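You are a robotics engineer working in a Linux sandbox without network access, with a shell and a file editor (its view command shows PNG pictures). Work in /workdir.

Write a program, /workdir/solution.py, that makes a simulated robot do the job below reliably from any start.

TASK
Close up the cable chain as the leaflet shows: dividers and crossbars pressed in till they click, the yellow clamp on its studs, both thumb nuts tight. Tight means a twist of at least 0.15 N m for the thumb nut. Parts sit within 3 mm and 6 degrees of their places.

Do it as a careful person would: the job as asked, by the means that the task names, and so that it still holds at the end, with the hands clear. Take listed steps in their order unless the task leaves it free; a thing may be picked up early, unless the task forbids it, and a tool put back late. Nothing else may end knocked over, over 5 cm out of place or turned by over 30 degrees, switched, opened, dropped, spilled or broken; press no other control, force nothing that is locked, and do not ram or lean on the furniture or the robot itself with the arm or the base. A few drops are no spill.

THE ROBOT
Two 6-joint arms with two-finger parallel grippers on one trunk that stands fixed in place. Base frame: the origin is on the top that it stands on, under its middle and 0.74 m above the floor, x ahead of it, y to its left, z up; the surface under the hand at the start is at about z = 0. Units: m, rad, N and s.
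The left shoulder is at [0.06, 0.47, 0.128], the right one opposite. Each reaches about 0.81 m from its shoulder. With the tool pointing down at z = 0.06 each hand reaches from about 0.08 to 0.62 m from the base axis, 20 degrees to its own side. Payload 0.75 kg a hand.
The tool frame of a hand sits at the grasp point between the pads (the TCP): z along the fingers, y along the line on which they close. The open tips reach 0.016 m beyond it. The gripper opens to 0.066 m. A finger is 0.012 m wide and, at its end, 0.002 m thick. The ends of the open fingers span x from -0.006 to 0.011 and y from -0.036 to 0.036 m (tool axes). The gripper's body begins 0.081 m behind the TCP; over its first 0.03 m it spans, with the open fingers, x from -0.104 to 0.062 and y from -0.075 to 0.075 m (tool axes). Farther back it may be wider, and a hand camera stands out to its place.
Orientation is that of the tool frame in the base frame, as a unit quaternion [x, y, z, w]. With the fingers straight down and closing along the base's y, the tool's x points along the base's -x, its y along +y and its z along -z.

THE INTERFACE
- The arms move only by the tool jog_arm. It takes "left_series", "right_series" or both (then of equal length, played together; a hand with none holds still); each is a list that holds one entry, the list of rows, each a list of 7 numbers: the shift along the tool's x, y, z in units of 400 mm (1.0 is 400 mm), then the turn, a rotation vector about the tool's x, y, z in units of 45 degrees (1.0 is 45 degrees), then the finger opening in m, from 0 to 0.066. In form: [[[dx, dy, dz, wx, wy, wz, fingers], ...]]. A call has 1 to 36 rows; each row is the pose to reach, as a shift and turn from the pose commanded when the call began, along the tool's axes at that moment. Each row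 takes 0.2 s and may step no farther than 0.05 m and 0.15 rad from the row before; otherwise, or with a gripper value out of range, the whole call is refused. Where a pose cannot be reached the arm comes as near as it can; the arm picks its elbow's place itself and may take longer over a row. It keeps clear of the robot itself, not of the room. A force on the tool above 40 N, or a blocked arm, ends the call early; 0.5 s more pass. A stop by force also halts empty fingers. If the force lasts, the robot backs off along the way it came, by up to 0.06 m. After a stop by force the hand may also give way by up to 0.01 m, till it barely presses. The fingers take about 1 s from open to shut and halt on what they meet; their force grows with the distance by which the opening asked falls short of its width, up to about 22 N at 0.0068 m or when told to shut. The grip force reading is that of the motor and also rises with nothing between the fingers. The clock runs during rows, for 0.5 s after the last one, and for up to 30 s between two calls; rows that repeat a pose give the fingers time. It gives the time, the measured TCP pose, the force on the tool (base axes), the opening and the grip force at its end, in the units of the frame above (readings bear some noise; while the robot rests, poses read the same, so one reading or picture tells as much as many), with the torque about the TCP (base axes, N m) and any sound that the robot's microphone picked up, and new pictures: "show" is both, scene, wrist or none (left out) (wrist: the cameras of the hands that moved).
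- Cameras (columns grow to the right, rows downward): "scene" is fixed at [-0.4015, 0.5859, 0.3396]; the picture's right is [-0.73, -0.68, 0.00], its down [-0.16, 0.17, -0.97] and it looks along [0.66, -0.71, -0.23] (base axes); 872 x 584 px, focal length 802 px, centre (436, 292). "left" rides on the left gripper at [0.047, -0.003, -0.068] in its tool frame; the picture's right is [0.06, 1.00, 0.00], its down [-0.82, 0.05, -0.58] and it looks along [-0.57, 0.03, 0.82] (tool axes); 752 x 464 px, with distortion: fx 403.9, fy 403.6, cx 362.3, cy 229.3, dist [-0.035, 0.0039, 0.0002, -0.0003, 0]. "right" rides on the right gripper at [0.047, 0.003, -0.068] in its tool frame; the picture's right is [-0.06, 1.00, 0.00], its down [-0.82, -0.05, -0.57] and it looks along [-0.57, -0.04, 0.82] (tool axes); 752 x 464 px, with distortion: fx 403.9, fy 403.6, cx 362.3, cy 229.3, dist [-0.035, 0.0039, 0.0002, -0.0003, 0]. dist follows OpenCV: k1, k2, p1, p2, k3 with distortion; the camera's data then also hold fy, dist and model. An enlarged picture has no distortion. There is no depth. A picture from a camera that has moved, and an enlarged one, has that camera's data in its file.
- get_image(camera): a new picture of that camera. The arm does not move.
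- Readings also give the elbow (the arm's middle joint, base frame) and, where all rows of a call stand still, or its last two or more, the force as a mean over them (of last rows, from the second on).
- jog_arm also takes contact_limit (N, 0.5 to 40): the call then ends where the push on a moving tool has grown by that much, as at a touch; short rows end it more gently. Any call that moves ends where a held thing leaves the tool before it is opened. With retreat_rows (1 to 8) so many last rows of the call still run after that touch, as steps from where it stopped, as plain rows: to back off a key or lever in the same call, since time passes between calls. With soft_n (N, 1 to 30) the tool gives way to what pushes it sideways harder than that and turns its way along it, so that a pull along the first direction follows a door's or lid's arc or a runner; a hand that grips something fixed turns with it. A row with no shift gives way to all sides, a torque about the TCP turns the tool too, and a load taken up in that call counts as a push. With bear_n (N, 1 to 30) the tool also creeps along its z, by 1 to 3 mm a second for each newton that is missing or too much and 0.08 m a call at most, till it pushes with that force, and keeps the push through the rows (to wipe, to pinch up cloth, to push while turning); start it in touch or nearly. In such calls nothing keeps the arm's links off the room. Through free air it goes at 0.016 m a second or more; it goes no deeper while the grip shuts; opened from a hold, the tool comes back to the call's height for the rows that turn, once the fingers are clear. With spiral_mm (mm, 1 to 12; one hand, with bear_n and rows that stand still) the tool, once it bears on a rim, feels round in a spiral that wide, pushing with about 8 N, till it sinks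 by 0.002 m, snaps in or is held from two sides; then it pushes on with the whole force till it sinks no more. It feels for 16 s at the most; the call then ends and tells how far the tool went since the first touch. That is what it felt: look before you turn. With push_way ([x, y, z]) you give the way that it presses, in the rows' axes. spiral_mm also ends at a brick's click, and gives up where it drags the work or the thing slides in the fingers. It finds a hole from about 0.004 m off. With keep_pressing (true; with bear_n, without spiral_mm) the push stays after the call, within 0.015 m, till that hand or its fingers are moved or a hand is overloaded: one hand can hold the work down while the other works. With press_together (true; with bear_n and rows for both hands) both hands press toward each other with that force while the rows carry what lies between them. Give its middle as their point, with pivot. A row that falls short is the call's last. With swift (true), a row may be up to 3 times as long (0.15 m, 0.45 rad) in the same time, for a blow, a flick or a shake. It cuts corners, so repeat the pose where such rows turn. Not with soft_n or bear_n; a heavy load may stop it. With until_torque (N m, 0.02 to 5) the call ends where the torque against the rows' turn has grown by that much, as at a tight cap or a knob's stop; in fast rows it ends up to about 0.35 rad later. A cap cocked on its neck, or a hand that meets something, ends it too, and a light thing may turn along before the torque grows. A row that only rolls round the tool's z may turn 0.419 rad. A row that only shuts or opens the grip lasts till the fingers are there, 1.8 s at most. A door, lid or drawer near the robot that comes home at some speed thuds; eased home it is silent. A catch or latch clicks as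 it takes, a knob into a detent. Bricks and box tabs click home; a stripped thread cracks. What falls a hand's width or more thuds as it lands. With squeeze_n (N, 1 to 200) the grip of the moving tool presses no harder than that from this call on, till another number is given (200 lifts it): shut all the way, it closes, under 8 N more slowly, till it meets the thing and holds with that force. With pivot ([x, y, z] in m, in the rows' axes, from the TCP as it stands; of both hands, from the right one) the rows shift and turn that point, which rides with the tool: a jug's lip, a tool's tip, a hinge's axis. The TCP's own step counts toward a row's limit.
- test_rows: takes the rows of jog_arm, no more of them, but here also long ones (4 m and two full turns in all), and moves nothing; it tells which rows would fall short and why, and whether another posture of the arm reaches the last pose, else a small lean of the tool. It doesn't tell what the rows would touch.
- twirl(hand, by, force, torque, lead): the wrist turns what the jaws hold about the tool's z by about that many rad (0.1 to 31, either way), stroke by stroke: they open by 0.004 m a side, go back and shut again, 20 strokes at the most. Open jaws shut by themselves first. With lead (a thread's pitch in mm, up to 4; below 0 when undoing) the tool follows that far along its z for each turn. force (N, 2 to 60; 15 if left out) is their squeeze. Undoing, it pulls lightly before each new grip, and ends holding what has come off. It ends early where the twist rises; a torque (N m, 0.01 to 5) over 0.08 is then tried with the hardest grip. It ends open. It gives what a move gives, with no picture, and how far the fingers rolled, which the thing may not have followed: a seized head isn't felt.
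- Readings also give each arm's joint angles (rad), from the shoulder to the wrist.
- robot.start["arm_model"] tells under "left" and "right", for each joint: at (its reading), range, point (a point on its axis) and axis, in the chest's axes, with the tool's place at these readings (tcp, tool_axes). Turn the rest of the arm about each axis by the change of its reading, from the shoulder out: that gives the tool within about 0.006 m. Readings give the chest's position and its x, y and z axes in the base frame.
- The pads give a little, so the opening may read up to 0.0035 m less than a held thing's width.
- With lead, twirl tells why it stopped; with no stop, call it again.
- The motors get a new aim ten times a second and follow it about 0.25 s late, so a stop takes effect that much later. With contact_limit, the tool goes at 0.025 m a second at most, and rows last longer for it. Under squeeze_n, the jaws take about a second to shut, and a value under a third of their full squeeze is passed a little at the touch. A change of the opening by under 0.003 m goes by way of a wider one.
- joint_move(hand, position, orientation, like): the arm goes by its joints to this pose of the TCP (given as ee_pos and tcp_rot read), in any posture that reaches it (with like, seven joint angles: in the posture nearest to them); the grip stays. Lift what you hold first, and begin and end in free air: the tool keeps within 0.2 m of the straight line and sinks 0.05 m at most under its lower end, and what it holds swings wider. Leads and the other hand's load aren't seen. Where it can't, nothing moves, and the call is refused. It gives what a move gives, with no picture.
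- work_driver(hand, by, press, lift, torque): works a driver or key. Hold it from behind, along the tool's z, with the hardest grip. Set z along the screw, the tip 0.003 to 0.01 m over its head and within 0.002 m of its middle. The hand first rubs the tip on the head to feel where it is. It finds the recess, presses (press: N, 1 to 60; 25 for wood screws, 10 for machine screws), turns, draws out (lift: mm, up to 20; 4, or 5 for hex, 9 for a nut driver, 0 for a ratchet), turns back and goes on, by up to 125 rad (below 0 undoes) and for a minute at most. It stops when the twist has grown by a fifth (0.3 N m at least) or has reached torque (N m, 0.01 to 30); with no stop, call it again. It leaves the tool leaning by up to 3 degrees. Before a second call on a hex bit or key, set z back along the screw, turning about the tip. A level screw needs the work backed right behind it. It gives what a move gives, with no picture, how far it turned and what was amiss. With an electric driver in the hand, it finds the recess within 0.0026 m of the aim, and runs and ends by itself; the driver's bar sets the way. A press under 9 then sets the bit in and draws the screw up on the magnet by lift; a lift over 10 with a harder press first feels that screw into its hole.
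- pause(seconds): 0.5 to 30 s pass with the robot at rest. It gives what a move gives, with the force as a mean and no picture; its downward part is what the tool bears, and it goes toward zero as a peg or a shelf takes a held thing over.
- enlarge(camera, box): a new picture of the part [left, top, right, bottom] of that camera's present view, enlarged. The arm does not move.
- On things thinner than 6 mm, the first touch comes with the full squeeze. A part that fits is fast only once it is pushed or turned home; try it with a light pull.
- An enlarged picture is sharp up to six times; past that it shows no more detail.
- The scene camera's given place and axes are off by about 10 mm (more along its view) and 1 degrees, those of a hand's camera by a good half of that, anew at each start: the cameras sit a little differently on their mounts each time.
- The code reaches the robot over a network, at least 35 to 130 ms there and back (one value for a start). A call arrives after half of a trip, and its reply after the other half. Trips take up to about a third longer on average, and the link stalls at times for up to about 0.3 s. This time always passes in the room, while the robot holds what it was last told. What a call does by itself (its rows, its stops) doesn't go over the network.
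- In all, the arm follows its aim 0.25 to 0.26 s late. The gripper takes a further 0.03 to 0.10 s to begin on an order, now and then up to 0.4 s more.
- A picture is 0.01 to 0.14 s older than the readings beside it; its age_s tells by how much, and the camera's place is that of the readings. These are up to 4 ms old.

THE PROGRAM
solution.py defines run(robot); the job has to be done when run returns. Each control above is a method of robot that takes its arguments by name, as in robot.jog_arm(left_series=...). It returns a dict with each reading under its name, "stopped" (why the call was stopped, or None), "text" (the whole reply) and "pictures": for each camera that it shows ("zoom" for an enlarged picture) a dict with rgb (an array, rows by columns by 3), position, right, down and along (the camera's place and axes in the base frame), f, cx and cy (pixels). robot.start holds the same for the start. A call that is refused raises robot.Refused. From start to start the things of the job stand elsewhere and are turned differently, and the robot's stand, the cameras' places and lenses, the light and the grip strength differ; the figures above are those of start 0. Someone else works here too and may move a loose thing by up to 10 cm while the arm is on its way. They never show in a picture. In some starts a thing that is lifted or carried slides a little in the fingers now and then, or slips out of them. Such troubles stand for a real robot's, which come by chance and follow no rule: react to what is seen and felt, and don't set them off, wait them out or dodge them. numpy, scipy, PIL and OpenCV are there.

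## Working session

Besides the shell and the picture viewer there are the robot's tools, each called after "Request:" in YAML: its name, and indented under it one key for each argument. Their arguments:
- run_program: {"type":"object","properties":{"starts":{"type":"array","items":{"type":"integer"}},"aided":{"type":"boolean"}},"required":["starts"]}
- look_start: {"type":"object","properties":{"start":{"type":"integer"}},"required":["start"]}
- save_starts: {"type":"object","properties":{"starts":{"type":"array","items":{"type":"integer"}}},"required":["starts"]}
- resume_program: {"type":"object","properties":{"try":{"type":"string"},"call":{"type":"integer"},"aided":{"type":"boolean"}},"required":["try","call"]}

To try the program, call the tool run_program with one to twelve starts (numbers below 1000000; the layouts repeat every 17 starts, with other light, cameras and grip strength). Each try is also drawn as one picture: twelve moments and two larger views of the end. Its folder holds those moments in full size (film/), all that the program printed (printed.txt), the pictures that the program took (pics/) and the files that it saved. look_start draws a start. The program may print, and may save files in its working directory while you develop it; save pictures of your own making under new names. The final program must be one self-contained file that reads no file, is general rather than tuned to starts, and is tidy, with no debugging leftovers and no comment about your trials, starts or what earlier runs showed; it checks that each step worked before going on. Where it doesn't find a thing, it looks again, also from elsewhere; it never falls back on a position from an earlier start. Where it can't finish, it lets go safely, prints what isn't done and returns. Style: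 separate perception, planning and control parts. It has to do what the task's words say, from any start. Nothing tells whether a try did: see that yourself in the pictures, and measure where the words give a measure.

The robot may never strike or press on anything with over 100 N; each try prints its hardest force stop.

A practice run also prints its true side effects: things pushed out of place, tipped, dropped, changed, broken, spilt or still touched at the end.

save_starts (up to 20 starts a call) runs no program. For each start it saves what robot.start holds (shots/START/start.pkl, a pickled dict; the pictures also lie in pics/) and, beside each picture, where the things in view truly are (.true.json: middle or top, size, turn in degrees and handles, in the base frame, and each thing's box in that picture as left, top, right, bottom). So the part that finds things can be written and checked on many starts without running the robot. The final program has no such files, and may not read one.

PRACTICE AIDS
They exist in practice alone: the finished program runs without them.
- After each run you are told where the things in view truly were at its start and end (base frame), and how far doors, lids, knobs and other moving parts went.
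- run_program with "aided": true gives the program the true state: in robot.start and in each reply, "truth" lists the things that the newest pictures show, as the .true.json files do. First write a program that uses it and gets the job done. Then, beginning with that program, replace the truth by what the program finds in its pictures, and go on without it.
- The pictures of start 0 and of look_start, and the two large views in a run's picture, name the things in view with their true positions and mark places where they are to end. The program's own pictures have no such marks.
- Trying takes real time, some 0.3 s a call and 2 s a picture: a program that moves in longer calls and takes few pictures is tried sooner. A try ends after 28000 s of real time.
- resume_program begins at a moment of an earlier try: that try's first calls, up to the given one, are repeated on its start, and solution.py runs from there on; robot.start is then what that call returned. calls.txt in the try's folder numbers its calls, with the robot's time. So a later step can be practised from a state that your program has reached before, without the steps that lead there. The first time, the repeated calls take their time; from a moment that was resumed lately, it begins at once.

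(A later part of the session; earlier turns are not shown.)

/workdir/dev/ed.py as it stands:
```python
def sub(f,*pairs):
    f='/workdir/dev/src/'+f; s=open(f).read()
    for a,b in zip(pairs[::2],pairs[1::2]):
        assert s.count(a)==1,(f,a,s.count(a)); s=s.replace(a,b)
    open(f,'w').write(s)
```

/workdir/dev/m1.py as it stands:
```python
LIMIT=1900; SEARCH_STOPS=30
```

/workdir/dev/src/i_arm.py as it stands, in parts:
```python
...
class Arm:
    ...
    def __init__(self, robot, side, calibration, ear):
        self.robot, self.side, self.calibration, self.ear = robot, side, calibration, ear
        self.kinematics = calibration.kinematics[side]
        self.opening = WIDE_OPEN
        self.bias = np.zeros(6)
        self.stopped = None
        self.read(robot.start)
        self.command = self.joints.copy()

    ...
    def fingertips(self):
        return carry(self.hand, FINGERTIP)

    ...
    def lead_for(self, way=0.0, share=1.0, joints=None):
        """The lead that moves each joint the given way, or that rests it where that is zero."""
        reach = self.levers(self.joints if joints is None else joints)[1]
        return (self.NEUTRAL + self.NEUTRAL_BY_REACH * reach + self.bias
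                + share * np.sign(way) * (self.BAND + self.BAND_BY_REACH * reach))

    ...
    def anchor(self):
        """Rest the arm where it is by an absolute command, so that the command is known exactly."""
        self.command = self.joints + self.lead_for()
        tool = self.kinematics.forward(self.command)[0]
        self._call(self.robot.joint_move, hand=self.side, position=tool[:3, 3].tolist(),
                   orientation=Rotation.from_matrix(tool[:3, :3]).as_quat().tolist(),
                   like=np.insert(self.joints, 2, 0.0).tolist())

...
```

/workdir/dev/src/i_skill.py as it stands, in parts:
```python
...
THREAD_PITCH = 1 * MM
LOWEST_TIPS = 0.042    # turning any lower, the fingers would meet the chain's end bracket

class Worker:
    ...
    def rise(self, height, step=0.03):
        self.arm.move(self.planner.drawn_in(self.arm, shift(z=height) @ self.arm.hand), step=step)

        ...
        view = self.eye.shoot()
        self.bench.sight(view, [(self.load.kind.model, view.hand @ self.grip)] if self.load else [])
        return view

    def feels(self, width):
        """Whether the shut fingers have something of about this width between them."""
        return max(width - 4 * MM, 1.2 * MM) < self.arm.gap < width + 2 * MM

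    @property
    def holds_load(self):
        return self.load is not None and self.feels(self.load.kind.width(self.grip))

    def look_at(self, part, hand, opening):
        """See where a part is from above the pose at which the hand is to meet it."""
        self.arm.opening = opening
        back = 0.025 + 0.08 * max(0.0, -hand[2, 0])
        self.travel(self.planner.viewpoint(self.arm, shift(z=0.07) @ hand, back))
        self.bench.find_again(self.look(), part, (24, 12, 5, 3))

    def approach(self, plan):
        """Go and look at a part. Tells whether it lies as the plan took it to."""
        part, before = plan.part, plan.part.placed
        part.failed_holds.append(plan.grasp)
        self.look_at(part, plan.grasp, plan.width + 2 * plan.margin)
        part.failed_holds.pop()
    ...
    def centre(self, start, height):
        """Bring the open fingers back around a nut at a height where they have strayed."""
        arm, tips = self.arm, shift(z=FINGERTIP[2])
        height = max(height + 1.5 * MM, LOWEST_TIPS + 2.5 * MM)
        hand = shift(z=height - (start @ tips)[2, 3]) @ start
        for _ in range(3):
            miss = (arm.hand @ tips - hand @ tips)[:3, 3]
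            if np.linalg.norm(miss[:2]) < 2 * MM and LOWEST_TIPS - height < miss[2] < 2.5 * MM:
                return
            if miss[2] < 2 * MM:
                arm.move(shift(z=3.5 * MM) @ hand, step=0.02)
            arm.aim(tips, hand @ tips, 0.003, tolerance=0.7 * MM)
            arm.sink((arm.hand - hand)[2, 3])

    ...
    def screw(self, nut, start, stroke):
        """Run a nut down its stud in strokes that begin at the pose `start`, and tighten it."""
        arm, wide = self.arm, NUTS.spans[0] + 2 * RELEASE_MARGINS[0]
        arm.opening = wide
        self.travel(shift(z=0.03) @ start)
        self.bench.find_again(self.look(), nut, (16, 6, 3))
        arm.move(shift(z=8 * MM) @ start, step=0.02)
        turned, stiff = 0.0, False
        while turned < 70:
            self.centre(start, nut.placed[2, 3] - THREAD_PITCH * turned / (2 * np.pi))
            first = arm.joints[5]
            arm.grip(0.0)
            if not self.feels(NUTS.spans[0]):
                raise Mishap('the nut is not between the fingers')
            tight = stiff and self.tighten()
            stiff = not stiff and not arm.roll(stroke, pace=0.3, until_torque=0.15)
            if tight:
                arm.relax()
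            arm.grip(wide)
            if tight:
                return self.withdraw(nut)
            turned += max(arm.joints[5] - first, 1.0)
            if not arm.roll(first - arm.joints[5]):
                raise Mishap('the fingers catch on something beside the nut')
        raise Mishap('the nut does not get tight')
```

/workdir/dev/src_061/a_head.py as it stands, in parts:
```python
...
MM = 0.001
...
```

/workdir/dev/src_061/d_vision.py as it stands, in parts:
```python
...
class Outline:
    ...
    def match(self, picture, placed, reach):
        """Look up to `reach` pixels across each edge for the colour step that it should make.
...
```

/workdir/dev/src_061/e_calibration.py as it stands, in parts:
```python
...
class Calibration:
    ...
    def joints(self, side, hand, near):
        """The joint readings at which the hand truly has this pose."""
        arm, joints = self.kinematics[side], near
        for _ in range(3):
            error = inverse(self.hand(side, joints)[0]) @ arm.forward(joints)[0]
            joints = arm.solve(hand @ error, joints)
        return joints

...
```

```bash
cd /workdir/dev; cat > t60.py <<'E'
import re,glob,sys,numpy as np
np.set_printoptions(precision=0,suppress=True,linewidth=250)
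for f in sorted(glob.glob('/workdir/runs/06[24]_*/trace.txt')):
    R={'l':[],'r':[]}
    for l in open(f):
        m=re.match(r'\[(\d+) .*move (\w) off \[(.*)\] bias \[(.*)\]',l)
        if m: R[m[2]].append([int(m[1]),*map(float,m[3].split()),*map(float,m[4].split())])
    for s in 'lr':
        a=np.array(R[s])
        if len(a)>30:
            ch=np.array_split(a,10)
            print(f.split('/')[3][4:],s,len(a),'b1',np.array([c[:,5].mean() for c in ch]),'b2',np.array([c[:,6].mean() for c in ch]),'dz',np.array([np.median(c[:,3]) for c in ch]))
E
python3 t60.py
```

```text
start234 l 82 b1 [ 0. -1. -2. -0. -2.  0. -1. -3. -1. -1.] b2 [-1.  1.  1. -4.  0. -1.  1.  3.  1.  1.] dz [-1. -0. -0.  1.  0.  1. -0. -0.  0. -0.]
start234 r 78 b1 [-1. -2. -2. -4. -3. -3. -4. -4. -1. -1.] b2 [1. 1. 2. 7. 7. 4. 5. 5. 1. 1.] dz [ 0. -0.  0. -0. -1. -0.  0. -0.  0.  0.]
start237 l 87 b1 [ 1.  0.  1. -1. -0.  2.  3.  3. -2. -1.] b2 [-3.  1. -1.  0. -4. -6. -2.  2. -0.  2.] dz [ 0.  0.  0.  0.  1. -0.  1. -1. -0. -0.]
start237 r 70 b1 [-1. -1. -3.  2.  1.  4.  1.  1. -3. -4.] b2 [ 2.  1.  1. -4.  2. -3. -1.  1.  5.  4.] dz [-0. -1.  1.  1. -0. -0. -1. -0.  1.  0.]
start239 l 100 b1 [-0. -0. -1. -1.  4.  7.  7.  4.  6.  1.] b2 [ -1.  -1.  -1.   2.  -5.  -9.  -8.  -9. -12.  -3.] dz [-0.  0.  1.  0.  1.  1. -1.  0. -1.  0.]
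start239 r 84 b1 [-1. -2. -1. -2. -0. -1.  2.  0. -0.  0.] b2 [-0.  3.  2.  0. -0. -0. -1.  1.  0. -2.] dz [-0.  0. -0. -1. -0. -0.  0. -0.  0.  0.]
start242 l 78 b1 [-1. -0. -2. -2. -1. -3. -4. -4. -2. -3.] b2 [ 0. -1.  3.  3.  1.  1.  5.  3.  2.  2.] dz [-0.  0.  0.  0. -1.  0. -0. -0. -0. -0.]
start242 r 92 b1 [-0.  0.  0.  0. -1. -2. -3. -2. -0.  1.] b2 [-1. -2. -3.  0. -0.  2.  4.  2.  1. -2.] dz [-0.  0.  1.  0. -1.  1.  0.  1.  0.  1.]
start226 l 67 b1 [ 0. -1. -0. -0. -1. -1. -3.  0.  1. -2.] b2 [-1. -0. -2. -2. -1. -2. -2. -4. -2.  2.] dz [ 0.  0.  0.  0. -1.  0.  2.  0.  1. -1.]
start226 r 93 b1 [-1. -0.  0.  1. -1.  1.  1. -0. -1. -1.] b2 [-0.  0.  0. -1.  2. -2. -3. -3.  1. -1.] dz [-0.  0. -0.  0. -0. -0.  0.  0.  0.  0.]
start227 l 76 b1 [ 2. -3. -2. -2. -5. -0. -4. -2. -1.  1.] b2 [-1.  5.  2.  1.  3. -2.  6.  2.  2.  1.] dz [-0.  0.  0. -0.  1.  0.  0. -0.  1. -2.]
start227 r 94 b1 [-0.  1.  0.  0.  1.  1. -1.  0.  4. -4.] b2 [-1. -1.  2. -1. -4. -6. -2. -2. -6.  1.] dz [ 0.  0.  0. -1.  1.  0.  1.  0.  0. -0.]
start228 l 73 b1 [ 0. -0.  1. -2. -2. -1.  1.  3. -1.  3.] b2 [ -0.  -1.  -4.  -1.  -4.  -6. -11. -12.  -8. -12.] dz [-0. -0. -0.  0. -0.  0. -0. -0. -0. -1.]
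start228 r 96 b1 [-2.  2.  0.  3.  3.  0. -1. -3. -1.  1.] b2 [ 1. -5. -3. -2. -3. -2. -2. -0.  0. -0.] dz [-0. -0.  1. -0. -0.  0. -0.  1.  0.  0.]
start229 l 109 b1 [-0. -0.  0.  1. -0.  1. -2. -0.  1. -4.] b2 [ 0. -1. -0. -2. -1. -2. -1.  1. -1.  5.] dz [-0.  0.  1.  0.  0.  0. -0. -0.  0. -2.]
start229 r 55 b1 [-0.  1.  1.  1.  0. -0.  1.  3.  2.  1.] b2 [-1. -2. -1.  0.  0.  1. -2. -7. -2. -1.] dz [-0. -0. -0. -0.  0. -1. -1. -0. -1.  0.]
start230 l 88 b1 [ 0. -2.  0.  1. -1. -1.  1. -0. -1.  0.] b2 [-1.  0. -1. -4.  1. -2. -2. -2.  1. -1.] dz [-0.  0.  0. -0. -0.  1. -0. -0.  0. -0.]
start230 r 74 b1 [-0. -1. -2. -0. -0. -2. -3. -1. -1. -3.] b2 [-1.  2.  1. -4. -3. -1.  2.  0.  1.  2.] dz [-0.  0.  0.  1.  0.  0. -1.  0. -0.  0.]
start231 l 65 b1 [-0. -0.  3.  1.  2.  1.  0.  1.  1.  0.] b2 [ 0. -0. -4. -2. -2. -2. -1. -2. -4. -2.] dz [ 0.  0. -0. -0.  0.  0.  0.  0. -0.  0.]
start231 r 101 b1 [-0.  0. -0.  0.  0. -1. -0. -3. -2. -1.] b2 [-0. -1. -0. -2. -1. -0.  1.  2.  1.  1.] dz [-0. -0.  0. -0.  0.  0.  0. -0.  0.  0.]
start232 l 74 b1 [-0. -1. -2. -1.  0.  0.  1.  0.  1.  0.] b2 [-1. -2.  2.  0.  1.  1. -2.  1.  2.  1.] dz [-0.  0. -0.  0.  0. -1.  0. -1.  0. -1.]
start232 r 99 b1 [-1. -0. -1. -0. -1. -2. -6. -8. -3. -1.] b2 [ 1.  1.  1. -1.  1.  2.  2.  6.  2.  2.] dz [-0. -0.  0.  0.  0. -0. -3. -3.  0. -0.]
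start233 l 65 b1 [ 1. -0.  1. -2. -2. -1. -3. -2. -0. -0.] b2 [-0.  0. -1.  2.  3.  1.  4.  4.  2.  1.] dz [ 0. -1. -0. -0.  1. -0.  0. -0. -0.  0.]
start233 r 80 b1 [-0.  1.  0.  1.  1. -1.  1. -1. -1. -0.] b2 [-1. -2. -3. -3. -3. -3. -1. -2.  1. -1.] dz [-0. -0.  0.  0.  0.  0.  0.  0.  0.  0.]
start235 l 61 b1 [ 2. -2. -2. -1. -1. -1. -1.  2. -2. -3.] b2 [-4.  3.  2. -2.  0. -1.  1. -4.  2.  3.] dz [ 0. -0.  0.  1.  0.  0.  1. -1.  1.  1.]
start235 r 101 b1 [ 1.  3.  0.  0.  1.  2.  3.  0. -0. -0.] b2 [-2. -4.  1.  2. -0. -4. -6.  1.  2. -1.] dz [ 0.  0. -0. -1.  0.  1.  1. -0.  0. -0.]
start236 l 75 b1 [-1.  0. -0. -1. -1. -1. -0. -0. -1. -1.] b2 [ 0. -0.  0.  1.  1. -3. -2. -2.  1.  1.] dz [-0.  0.  1.  0.  0.  1.  2. -1.  0.  0.]
start236 r 97 b1 [-0.  1. -0. -1. -2. -1.  1. -0.  0.  1.] b2 [ 0. -1. -1.  0.  1. -1. -1. -1. -1. -3.] dz [-0. -0.  0. -0.  1.  0. -0.  0.  0.  0.]
start240 l 69 b1 [ 1.  0.  2.  2. -0. -0. -1. -1.  1.  1.] b2 [-1. -1. -4. -4. -1. -1. -6. -3. -1. -3.] dz [ 0.  0. -0.  0.  0. -1.  1.  1.  0. -0.]
start240 r 96 b1 [-2. -2. -3. -0. -2. -1.  1.  0. -0. -1.] b2 [ 1.  3.  2.  1.  0. -4. -3. -1. -1.  1.] dz [-0. -0.  0. -0. -0. -0.  0.  0.  0.  0.]
start241 l 70 b1 [ 0.  1.  1. -0. -0.  0.  2.  1.  1.  1.] b2 [-1. -1. -3.  1. -0. -3. -6. -3. -1.  1.] dz [ 0.  0. -0. -0. -0.  1.  0. -0.  0. -1.]
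start241 r 97 b1 [-1. -1. -1.  0.  0. -0. -2. -1.  1. -1.] b2 [ 0.  0. -0. -1.  0.  1.  2. -0. -1. -0.] dz [-0.  0. -0.  0. -1.  0. -0.  0. -0.  0.]
```

```bash
cd /workdir/dev; cp -r src src_064; cat > _e.py <<'E'
from ed import sub
sub('i_skill.py','''LOWEST_TIPS = 0.042    # turning''','''LOWEST_TIPS = 0.0425    # turning''',
'''LOWEST_TIPS + 2.5 * MM)''','''LOWEST_TIPS + 2 * MM)''',
'''            turned += max(arm.joints[5] - first, 1.0)
''','''            turned += max(arm.joints[5] - first, 1.0)
            if arm.fingertips[2] < LOWEST_TIPS:
                self.rise(3 * MM)
''',
'''        self.arm.opening = opening
        back = 0.025''','''        if self.arm.has_drifted:
            self.arm.anchor()
        self.arm.opening = opening
        back = 0.025''')
sub('i_arm.py','''    @property
    def lag(self):
        return self.command - self.joints
''','''    @property
    def lag(self):
        return self.command - self.joints

    @property
    def has_drifted(self):
        """Whether the estimate of the command has strayed so far that the bias barely covers it."""
        return np.any(np.abs(self.bias) > 0.7 * self.BIAS_RANGE)
''','''        self.command = self.joints + self.lead_for()
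        tool''','''        self.bias = np.zeros(6)
        self.command = self.joints + self.lead_for()
        tool''')
E
python3 _e.py; grep -n "anchor" src/*.py; grep -c "" /workdir/runs/064_start226/calls.txt; grep -h "joint_move" /workdir/runs/064_start226/calls.txt | cut -c1-80
```

```text
src/i_arm.py:138:    def anchor(self):
src/i_arm.py:155:                self.anchor()
src/i_skill.py:51:            self.arm.anchor()
src/j_job.py:77:        left.anchor()
src/j_job.py:78:        right.anchor()
src/j_job.py:250:        arm.anchor()
550
1 0.8 s joint_move
2 1.6 s joint_move
427 633.6 s joint_move
538 794.6 s joint_move
```

```bash
cd /workdir/dev; cat > t61.py <<'E'
import re,glob,sys,numpy as np
np.set_printoptions(precision=1,suppress=True,linewidth=250)
early=[];late=[];trig=[]
RANGE=np.array([10,8,12,20,16,12])
for f in sorted(glob.glob('/workdir/runs/06[24]_*/trace.txt')):
    R={'l':[],'r':[]}
    for l in open(f):
        m=re.match(r'\[(\d+) .*move (\w) off \[(.*)\] bias \[(.*)\]',l)
        if m: R[m[2]].append([int(m[1]),*map(float,m[3].split()),*map(float,m[4].split())])
    for s in 'lr':
        a=np.array(R[s]); early+=list(a[8:16,4:]); late+=list(a[50:,4:]); trig.append((np.abs(a[:,4:])>.7*RANGE).mean(0))
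print(np.mean(early,0),np.std(early,0)); print(np.mean(late,0),np.std(late,0)); print(100*np.mean(trig,0))
E
python3 t61.py
```

```text
[-0.2 -0.3 -0.4 -0.3  0.4  0.1] [1.2 2.  3.  0.8 2.2 1.6]
[-0.3 -0.4 -0.6  0.2  1.2 -0.3] [1.5 2.6 3.8 1.2 3.2 2.4]
[0.1 2.8 3.3 0.  0.5 0.2]
```

```bash
cd /workdir/dev; python3 build.py spy.py m1.py; cat src/b_solid.py src/d_vision.py
```

```text
built 2569
# ======================================================================================
# Models: the things on the bench and the robot
# ======================================================================================

# Typical colours of the materials; every picture gets its own gain and colour cast on top.
COLOURS = {
    'table': (115, 135, 115), 'shade': (56, 64, 55), 'plate': (66, 66, 62), 'grey': (171, 175, 167),
    'floor': (111, 111, 105), 'hole': (30, 32, 29), 'red': (140, 42, 39),
    'green': (66, 150, 98), 'blue': (56, 94, 152), 'brass': (192, 158, 57),
    'yellow': (194, 181, 57), 'steel': (135, 133, 121), 'stud': (118, 118, 107),
    'pin': (96, 96, 87), 'rack': (202, 197, 173), 'orange': (174, 105, 48),
    'finger': (30, 30, 26), 'nut': (70, 70, 66), 'bore': (77, 63, 15), 'wood': (168, 126, 85),
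    'paper': (360, 355, 325), 'unknown': (100, 100, 100),
}
MATERIAL = {name: index for index, name in enumerate(COLOURS)}


class Solid:
    """A convex body between two matching rings of corners, given in mm."""

    def __init__(self, material, ring_a, ring_b, smooth=False):
        self.material = MATERIAL[material]
        self.corners = np.vstack([ring_a, ring_b]) * MM
        count = len(ring_a)
        ring = np.arange(count)
        after = (ring + 1) % count
        faces = [[i, j, j + count, i + count] for i, j in zip(ring, after)] + [ring, ring + count]
        middle = self.corners.mean(0)
        self.normals, self.offsets = np.zeros((count + 2, 3)), np.zeros(count + 2)
        for k, face in enumerate(faces):
            points = self.corners[face]
            centre = points.mean(0)
            normal = unit(np.cross(points - centre, np.roll(points, -1, 0) - centre).sum(0))
            self.normals[k] = normal * np.sign(normal @ (centre - middle))
            self.offsets[k] = self.normals[k] @ centre
        self.ends = self.corners[np.vstack([np.c_[ring, after], np.c_[ring, after] + count,
                                            np.c_[after, after + count]])]
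        self.sides = np.vstack([np.c_[ring, np.full(count, count)],
                                np.c_[ring, np.full(count, count + 1)], np.c_[ring, after]])
        self.sharp = np.r_[np.ones(2 * count, bool), np.full(count, not smooth)]

    def surface(self, spacing):
        """Points spread over the sides and the two ends."""
        def between(a, b):
            return np.linspace(a, b, 2 + int(np.linalg.norm(a - b, axis=-1).max() / spacing))

        first, last = np.split(self.corners, 2)
        rings = [*between(first, last), *(ring for end in (first, last)
                                          for ring in between(end, end.mean(0))[1:-1])]
        return np.vstack([between(a, b)[:-1] for ring in rings
                          for a, b in zip(ring, np.roll(ring, 1, 0))])


def prism(material, outline, axis, low, high, smooth=False):
    outline = np.asarray(outline, float)
    return Solid(material, np.insert(outline, axis, low, 1), np.insert(outline, axis, high, 1),
                 smooth)


def box(material, x, y, z):
    return prism(material, [(x[0], y[0]), (x[1], y[0]), (x[1], y[1]), (x[0], y[1])], 2, *z)


def rod(material, centre, radius, axis, low, high, corners=20):
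    angles = np.arange(corners) * 2 * np.pi / corners
    outline = centre + radius * np.c_[np.cos(angles), np.sin(angles)]
    return prism(material, outline, axis, low, high, smooth=True)


def around(centre, size):
    return centre - size / 2, centre + size / 2


class Model:
    """A rigid thing made of solids."""

    def __init__(self, solids):
        self.solids = solids
        self.ends = np.vstack([s.ends for s in solids])
        self.sharp = np.concatenate([s.sharp for s in solids])
        self.owner = np.concatenate([np.full(len(s.ends), k) for k, s in enumerate(solids)])
        self.side_normals = np.vstack([s.normals[s.sides] for s in solids])
        self.corners = np.vstack([s.corners for s in solids])
        self.first_corner = np.cumsum([0] + [len(s.corners) for s in solids[:-1]])
        self.normals = np.vstack([s.normals for s in solids])
        self.offsets = np.concatenate([s.offsets for s in solids])
        self.first_face = np.cumsum([0] + [len(s.offsets) for s in solids[:-1]])
        self.low, self.high = self.corners.min(0), self.corners.max(0)

    def surface(self):
        return np.vstack([solid.surface(4 * MM) for solid in self.solids])

    def distance(self, points, enough):
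        """How near the points come to the model, up to `enough`; negative if one is inside."""
        near = points[np.all((points > self.low - enough) & (points < self.high + enough), 1)]
        if not len(near):
            return enough
        beyond = self.normals @ near.T - self.offsets[:, None]
        return min(enough, np.maximum.reduceat(beyond, self.first_face).min())


def clearance(points, things, enough):
    """How near the points come to things given as pairs of model and pose, up to `enough`."""
    return min((model.distance(carry(inverse(placed), points), enough) for model, placed in things),
               default=enough)


# ======================================================================================
# Perception: cameras, ray casting and fitting models to pictures
# ======================================================================================

PALETTE = np.log(np.array(list(COLOURS.values()), float) + 12)
LUMINANCE = np.ones(3) / 3
SHADOWLESS = np.eye(3) - 0.5 * LUMINANCE    # halves what lightness adds to a colour's logarithm


class Picture:
    """One picture with its lens and the pose that its camera is said to have."""

    def __init__(self, data):
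        self.rgb = np.asarray(data['rgb']).astype(np.float32)
        self.height, self.width = self.rgb.shape[:2]
        self.focal = np.array([data['f'], data.get('fy', data['f'])], float)
        self.centre = np.array([data['cx'], data['cy']], float) - 0.5
        self.k1, self.k2, self.p1, self.p2, self.k3 = data.get('dist', np.zeros(5))
        axes = np.column_stack([data['right'], data['down'], data['along']])
        self.stated = pose(data['position'], Rotation.from_matrix(axes).as_rotvec())
        self.soft = cv2.GaussianBlur(self.rgb, (0, 0), 0.7)

    def _distort(self, xy):
        x, y = xy[..., 0], xy[..., 1]
        r2 = np.minimum(x * x + y * y, 2.5)
        radial = 1 + r2 * (self.k1 + r2 * (self.k2 + r2 * self.k3))
        return np.stack([x * radial + 2 * self.p1 * x * y + self.p2 * (r2 + 2 * x * x),
                         y * radial + 2 * self.p2 * x * y + self.p1 * (r2 + 2 * y * y)], -1)

    def project(self, points):
        xy = points[..., :2] / np.maximum(points[..., 2:], 0.005)
        return self._distort(xy) * self.focal + self.centre

    def rays(self, pixels):
        """Directions with unit depth through the given pixels."""
        seen = (np.asarray(pixels, float) - self.centre) / self.focal
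        xy = seen.copy()
        for _ in range(4):
            xy += seen - self._distort(xy)
        return np.concatenate([xy, np.ones_like(xy[..., :1])], -1)

    def holds(self, pixels, margin=0):
        return np.all((pixels >= margin)
                      & (pixels <= np.array([self.width, self.height]) - 1 - margin), -1)

    def colours(self, pixels, image=None):
        """Interpolated colours at an array (n, m, 2) of pixel positions."""
        return cv2.remap(self.soft if image is None else image, pixels.astype(np.float32), None,
                         cv2.INTER_LINEAR, borderMode=cv2.BORDER_REPLICATE)


class Hits:
    """What rays meet first among things, given as pairs of model and pose in the camera frame.

    `ground` is a pose in the camera frame whose x-y plane is the table top.
    """

    def __init__(self, rays, things, ground):
        up = ground[:3, 2]
        slope = rays @ up
        self.depth = np.where(slope < -1e-3, ground[:3, 3] @ up / np.minimum(slope, -1e-3), 9.0)
        self.material = np.full(len(rays), MATERIAL['table'])
        self.normal = np.tile(up, (len(rays), 1))
        self.thing = np.full(len(rays), -1)
        self.solid = np.full(len(rays), -1)
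        for index, (model, placed) in enumerate(things):
            self._cast(rays, index, model, placed)
        self.upward = self.normal @ up

    def _cast(self, rays, index, model, placed):
        eye = inverse(placed)[:3, 3]
        corners = carry(placed, model.corners)
        flat = corners[:, :2] / np.maximum(corners[:, 2:], 1e-4)
        lows = np.minimum.reduceat(flat, model.first_corner)
        highs = np.maximum.reduceat(flat, model.first_corner)
        farthest = np.maximum.reduceat(corners[:, 2], model.first_corner)
        x, y = rays[:, 0].copy(), rays[:, 1].copy()
        local = rays @ placed[:3, :3]
        for k, solid in enumerate(model.solids):
            if farthest[k] < 0.005:
                continue
            near = np.flatnonzero((x >= lows[k, 0]) & (x <= highs[k, 0])
                                  & (y >= lows[k, 1]) & (y <= highs[k, 1]))
            if not len(near):
                continue
            slope = local[near] @ solid.normals.T
            slope[np.abs(slope) < 1e-12] = 1e-12
            reach = (solid.offsets - solid.normals @ eye) / slope
            entries = np.where(slope < 0, reach, -np.inf)
            entry = entries.max(1)
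            hit = ((entry < np.where(slope > 0, reach, np.inf).min(1)) & (entry > 0)
                   & (entry < self.depth[near]))
            near = near[hit]
            self.depth[near] = entry[hit]
            self.material[near] = solid.material
            self.normal[near] = solid.normals[entries[hit].argmax(1)] @ placed[:3, :3].T
            self.thing[near], self.solid[near] = index, k

    def expected(self):
        """Logarithm of the colour to expect: faces are darker the less they face the ceiling."""
        return PALETTE[self.material] + 0.55 * (np.clip(self.upward, 0, 1)[:, None] - 1)


class Outline:
    """Points on the visible edges of one thing, with the colours to expect on their two sides."""

    def __init__(self, picture, things, ground, which=0, spacing=5.0, clear=2.0):
        model, placed = things[which]
        edge, along = self._spread(picture, model, placed, spacing)
        direction = model.ends[edge, 1] - model.ends[edge, 0]
        points = model.ends[edge, 0] + along[:, None] * direction
        seen = carry(placed, points)
        pixels = picture.project(seen)
        tangent = unit(picture.project(carry(placed, points + 1e-4 * unit(direction))) - pixels)
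        normals = tangent[:, ::-1] * [1, -1]
        offsets = np.array([-clear, -0.3, 0.3, clear])
        hits = Hits(picture.rays(pixels + offsets[:, None, None] * normals).reshape(-1, 3),
                    things, ground)
        material, depth = hits.material.reshape(4, -1), hits.depth.reshape(4, -1)
        colour = hits.expected().reshape(4, -1, 3)
        own = ((hits.thing.reshape(4, -1) == which)
               & (hits.solid.reshape(4, -1) == model.owner[edge]))
        keep = ((own[1] | own[2]) & (np.minimum(depth[1], depth[2]) > seen[:, 2] - 3 * MM)
                & (material[0] == material[1]) & (material[2] == material[3])
                & (np.abs(colour[0] - colour[1]).max(1) < 0.25)
                & (np.abs(colour[2] - colour[3]).max(1) < 0.25)
                & (np.linalg.norm(np.exp(colour[1]) - np.exp(colour[2]), axis=1) > 17)
                & np.all(material != MATERIAL['unknown'], 0))
        for side in (1, 2):
            keep &= own[side] | (material[side] != MATERIAL['finger'])
        self.edge, self.along = edge[keep], along[keep]
        self.points, self.normals = points[keep], normals[keep]
        self.colours = colour[1:3, keep]
        self.crease = (own[1] & own[2])[keep]

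    @staticmethod
    def _spread(picture, model, placed, spacing):
        """Edge numbers and fractions along them for points about `spacing` pixels apart."""
        eye = inverse(placed)[:3, 3]
        facing = np.einsum('esk,ek->es', model.side_normals, eye - model.ends[:, 0]) > 0
        edges = np.flatnonzero(np.where(model.sharp, facing.any(1), facing.sum(1) == 1))
        ends = carry(placed, model.ends[edges])
        length = np.linalg.norm(ends[:, 1] - ends[:, 0], axis=1)
        probes = np.maximum(3, length / (0.4 * MM)).astype(int)
        edge = np.repeat(np.arange(len(edges)), probes)
        first = np.cumsum(probes) - probes
        along = (np.arange(len(edge)) - first[edge] + 0.5) / probes[edge]
        points = ends[edge, 0] + along[:, None] * (ends[edge, 1] - ends[edge, 0])
        pixels = picture.project(points)
        steps = np.r_[0, np.linalg.norm(np.diff(pixels, axis=0), axis=1)]
        steps[first] = steps[first + 1]
        usable = (points[:, 2] > 0.02) & picture.holds(pixels, 4)
        marks = np.floor(np.cumsum(steps * usable) / spacing)
        chosen = np.r_[False, np.diff(marks) > 0]
        return edges[edge[chosen]], along[chosen]

    def match(self, picture, placed, reach):
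        """Look up to `reach` pixels across each edge for the colour step that it should make.

        Returns for each point the offsets of the likeliest steps, how well each one matches
        (0 to 1) and how crisp it is.
        """
        pixels = picture.project(carry(placed, self.points))
        offsets = np.arange(-reach - 3, reach + 3.1, 0.5)
        line = pixels[:, None] + offsets[None, :, None] * self.normals[:, None]
        aside = 1.2 * (self.normals[:, ::-1] * [1, -1])[:, None]
        profile = (picture.colours(line - aside) + picture.colours(line)
                   + picture.colours(line + aside)) / 3
        logs = np.log(profile + 12)
        before, after = logs[:, 2:-10], logs[:, 10:-2]
        cast = np.median(np.r_[logs[:, :len(offsets) // 2 - 3].mean(1) - self.colours[0],
                               logs[:, len(offsets) // 2 + 4:].mean(1) - self.colours[1]], axis=0)
        wanted = (self.colours[1] - self.colours[0]) @ SHADOWLESS
        step = np.einsum('ntk,nk->nt', (after - before) @ SHADOWLESS,
                         wanted / np.square(wanted).sum(1, keepdims=True))
        step[self.crease] = np.abs(step[self.crease])
        misfit = 0.0
        for seen, colour in ((before, self.colours[0]), (after, self.colours[1])):
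            error = seen - (colour + cast)[:, None]
            light = error @ LUMINANCE
            misfit += (light / 0.7) ** 2 + np.square((error - light[..., None]) / 0.45).sum(2)
        way = unit(profile[:, 10:-2] - profile[:, 2:-10])
        slope = np.einsum('ntk,ntk->nt', profile[:, 7:-5] - profile[:, 5:-7], way)
        a, b, c = slope[:, :-2], slope[:, 1:-1], slope[:, 2:]
        distinct = np.linalg.norm(after - before, axis=2) > 0.15
        score = (np.clip(step, 0, 1) * np.exp(-misfit / 2) * distinct)[:, 1:-1]
        score *= (b >= a) & (b > c) & (b > 2.0) & (score > 0.06) & picture.holds(line[:, 7:-7], 2)
        places = offsets[7:-7] + np.clip(0.25 * (a - c) / np.minimum(a - 2 * b + c, -1e-6), -1, 1)
        best = np.argsort(-score, axis=1)[:, :1 + reach // 3]
        return (np.take_along_axis(values, best, 1)
                for values in (places, score, np.clip(b / 12, 0.1, 1)))

    def rates(self, picture, placed):
        """How far each point moves across its edge (pixels) with each change of the pose."""
        seen = carry(placed, self.points)
        across = self.normals * picture.focal / seen[:, 2:]
        pull = np.c_[across, -(across * seen[:, :2]).sum(1) / seen[:, 2]] @ placed[:3, :3]
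        return np.c_[pull, np.cross(self.points, pull)]

    def shares(self):
        """Weights by which all directions of the outline count alike, and creases less."""
        spread = np.linalg.inv(self.normals.T @ self.normals + 10 * np.eye(2))
        rarity = np.einsum('nk,nk->n', self.normals @ spread, self.normals)
        rarity[self.crease] *= 0.3
        return rarity / rarity.sum()


class Fit:
    """The pose of a thing, and how well a picture bears it out.

    `support` is the share of its outline that was found, `count` the number of those points.
    """

    def __init__(self, placed, support=0.0, count=0, doubt=np.eye(6)):
        self.placed, self.support, self.count, self.doubt = placed, support, count, doubt
        self.merit = support ** 2 * count


SCATTER = np.vstack([np.zeros(6), np.random.default_rng(0).standard_normal((47, 6))])


def settle(picture, outline, placed, guess, prior, reach):
    """Bring an outline onto the edges within `reach` pixels of it.

    Robust Gauss-Newton steps run from many scattered poses at once, and the best outcome wins.
    """
    places, score, crispness = outline.match(picture, placed, reach)
    weight = crispness * score / (score.max(1, keepdims=True) + 1e-9)
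    rates = outline.rates(picture, placed)
    products = np.einsum('ni,nj->nij', rates, rates).reshape(-1, 36)
    strayed = twist_of(inverse(guess) @ placed)
    spread = np.linalg.inv(products.mean(0).reshape(6, 6) / (0.3 * reach) ** 2 + prior)
    steps = SCATTER[:1 if reach <= 3 else None] @ np.linalg.cholesky(spread).T
    for scale in np.geomspace(max(0.3 * reach, 1.5), 0.9, 8):
        error = (steps @ rates.T)[..., None] - places
        trust = weight / np.square(scale + np.square(error) / scale)
        normal = (trust.sum(2) @ products).reshape(-1, 6, 6) + prior
        slope = (trust * error).sum(2) @ rates + (steps + strayed) @ prior
        steps -= np.linalg.solve(normal, slope[..., None])[..., 0]
    error = np.abs((steps @ rates.T)[..., None] - places)
    merit = (np.sqrt(score) * np.exp(-np.square(error) / 2)).max(2) @ outline.shares()
    surprise = ((steps + strayed) @ prior * (steps + strayed)).sum(1)
    best = np.argmax(merit - 0.05 * np.log1p(surprise / 4))
    agree = np.any((score > 0) & (error[best] < 1.0), 1)
    return Fit(placed @ pose(*np.split(steps[best], 2)), agree @ outline.shares(), agree.sum(),
               np.linalg.inv(normal[best]))


def fit_edges(picture, model, guess, slack, others=(), ground=None, reaches=(12, 6, 3),
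              start=None, spacing=5.0):
    """Fit a model's pose in the camera frame to the edges in a picture.

    `slack` tells how far (m and rad, in the model's axes) the pose may lie from `guess`, as six
    numbers or as a covariance. Without `ground` the table is the model's own x-y plane.
    """
    prior = np.linalg.inv(slack if np.ndim(slack) == 2 else np.diag(np.square(slack)))
    fit = Fit(guess if start is None else start)
    for reach in reaches:
        outline = Outline(picture, [(model, fit.placed), *others],
                          fit.placed if ground is None else ground, spacing=spacing)
        if len(outline.points) < 8:
            return Fit(guess)
        fit = settle(picture, outline, fit.placed, guess, prior, reach)
    return fit
```

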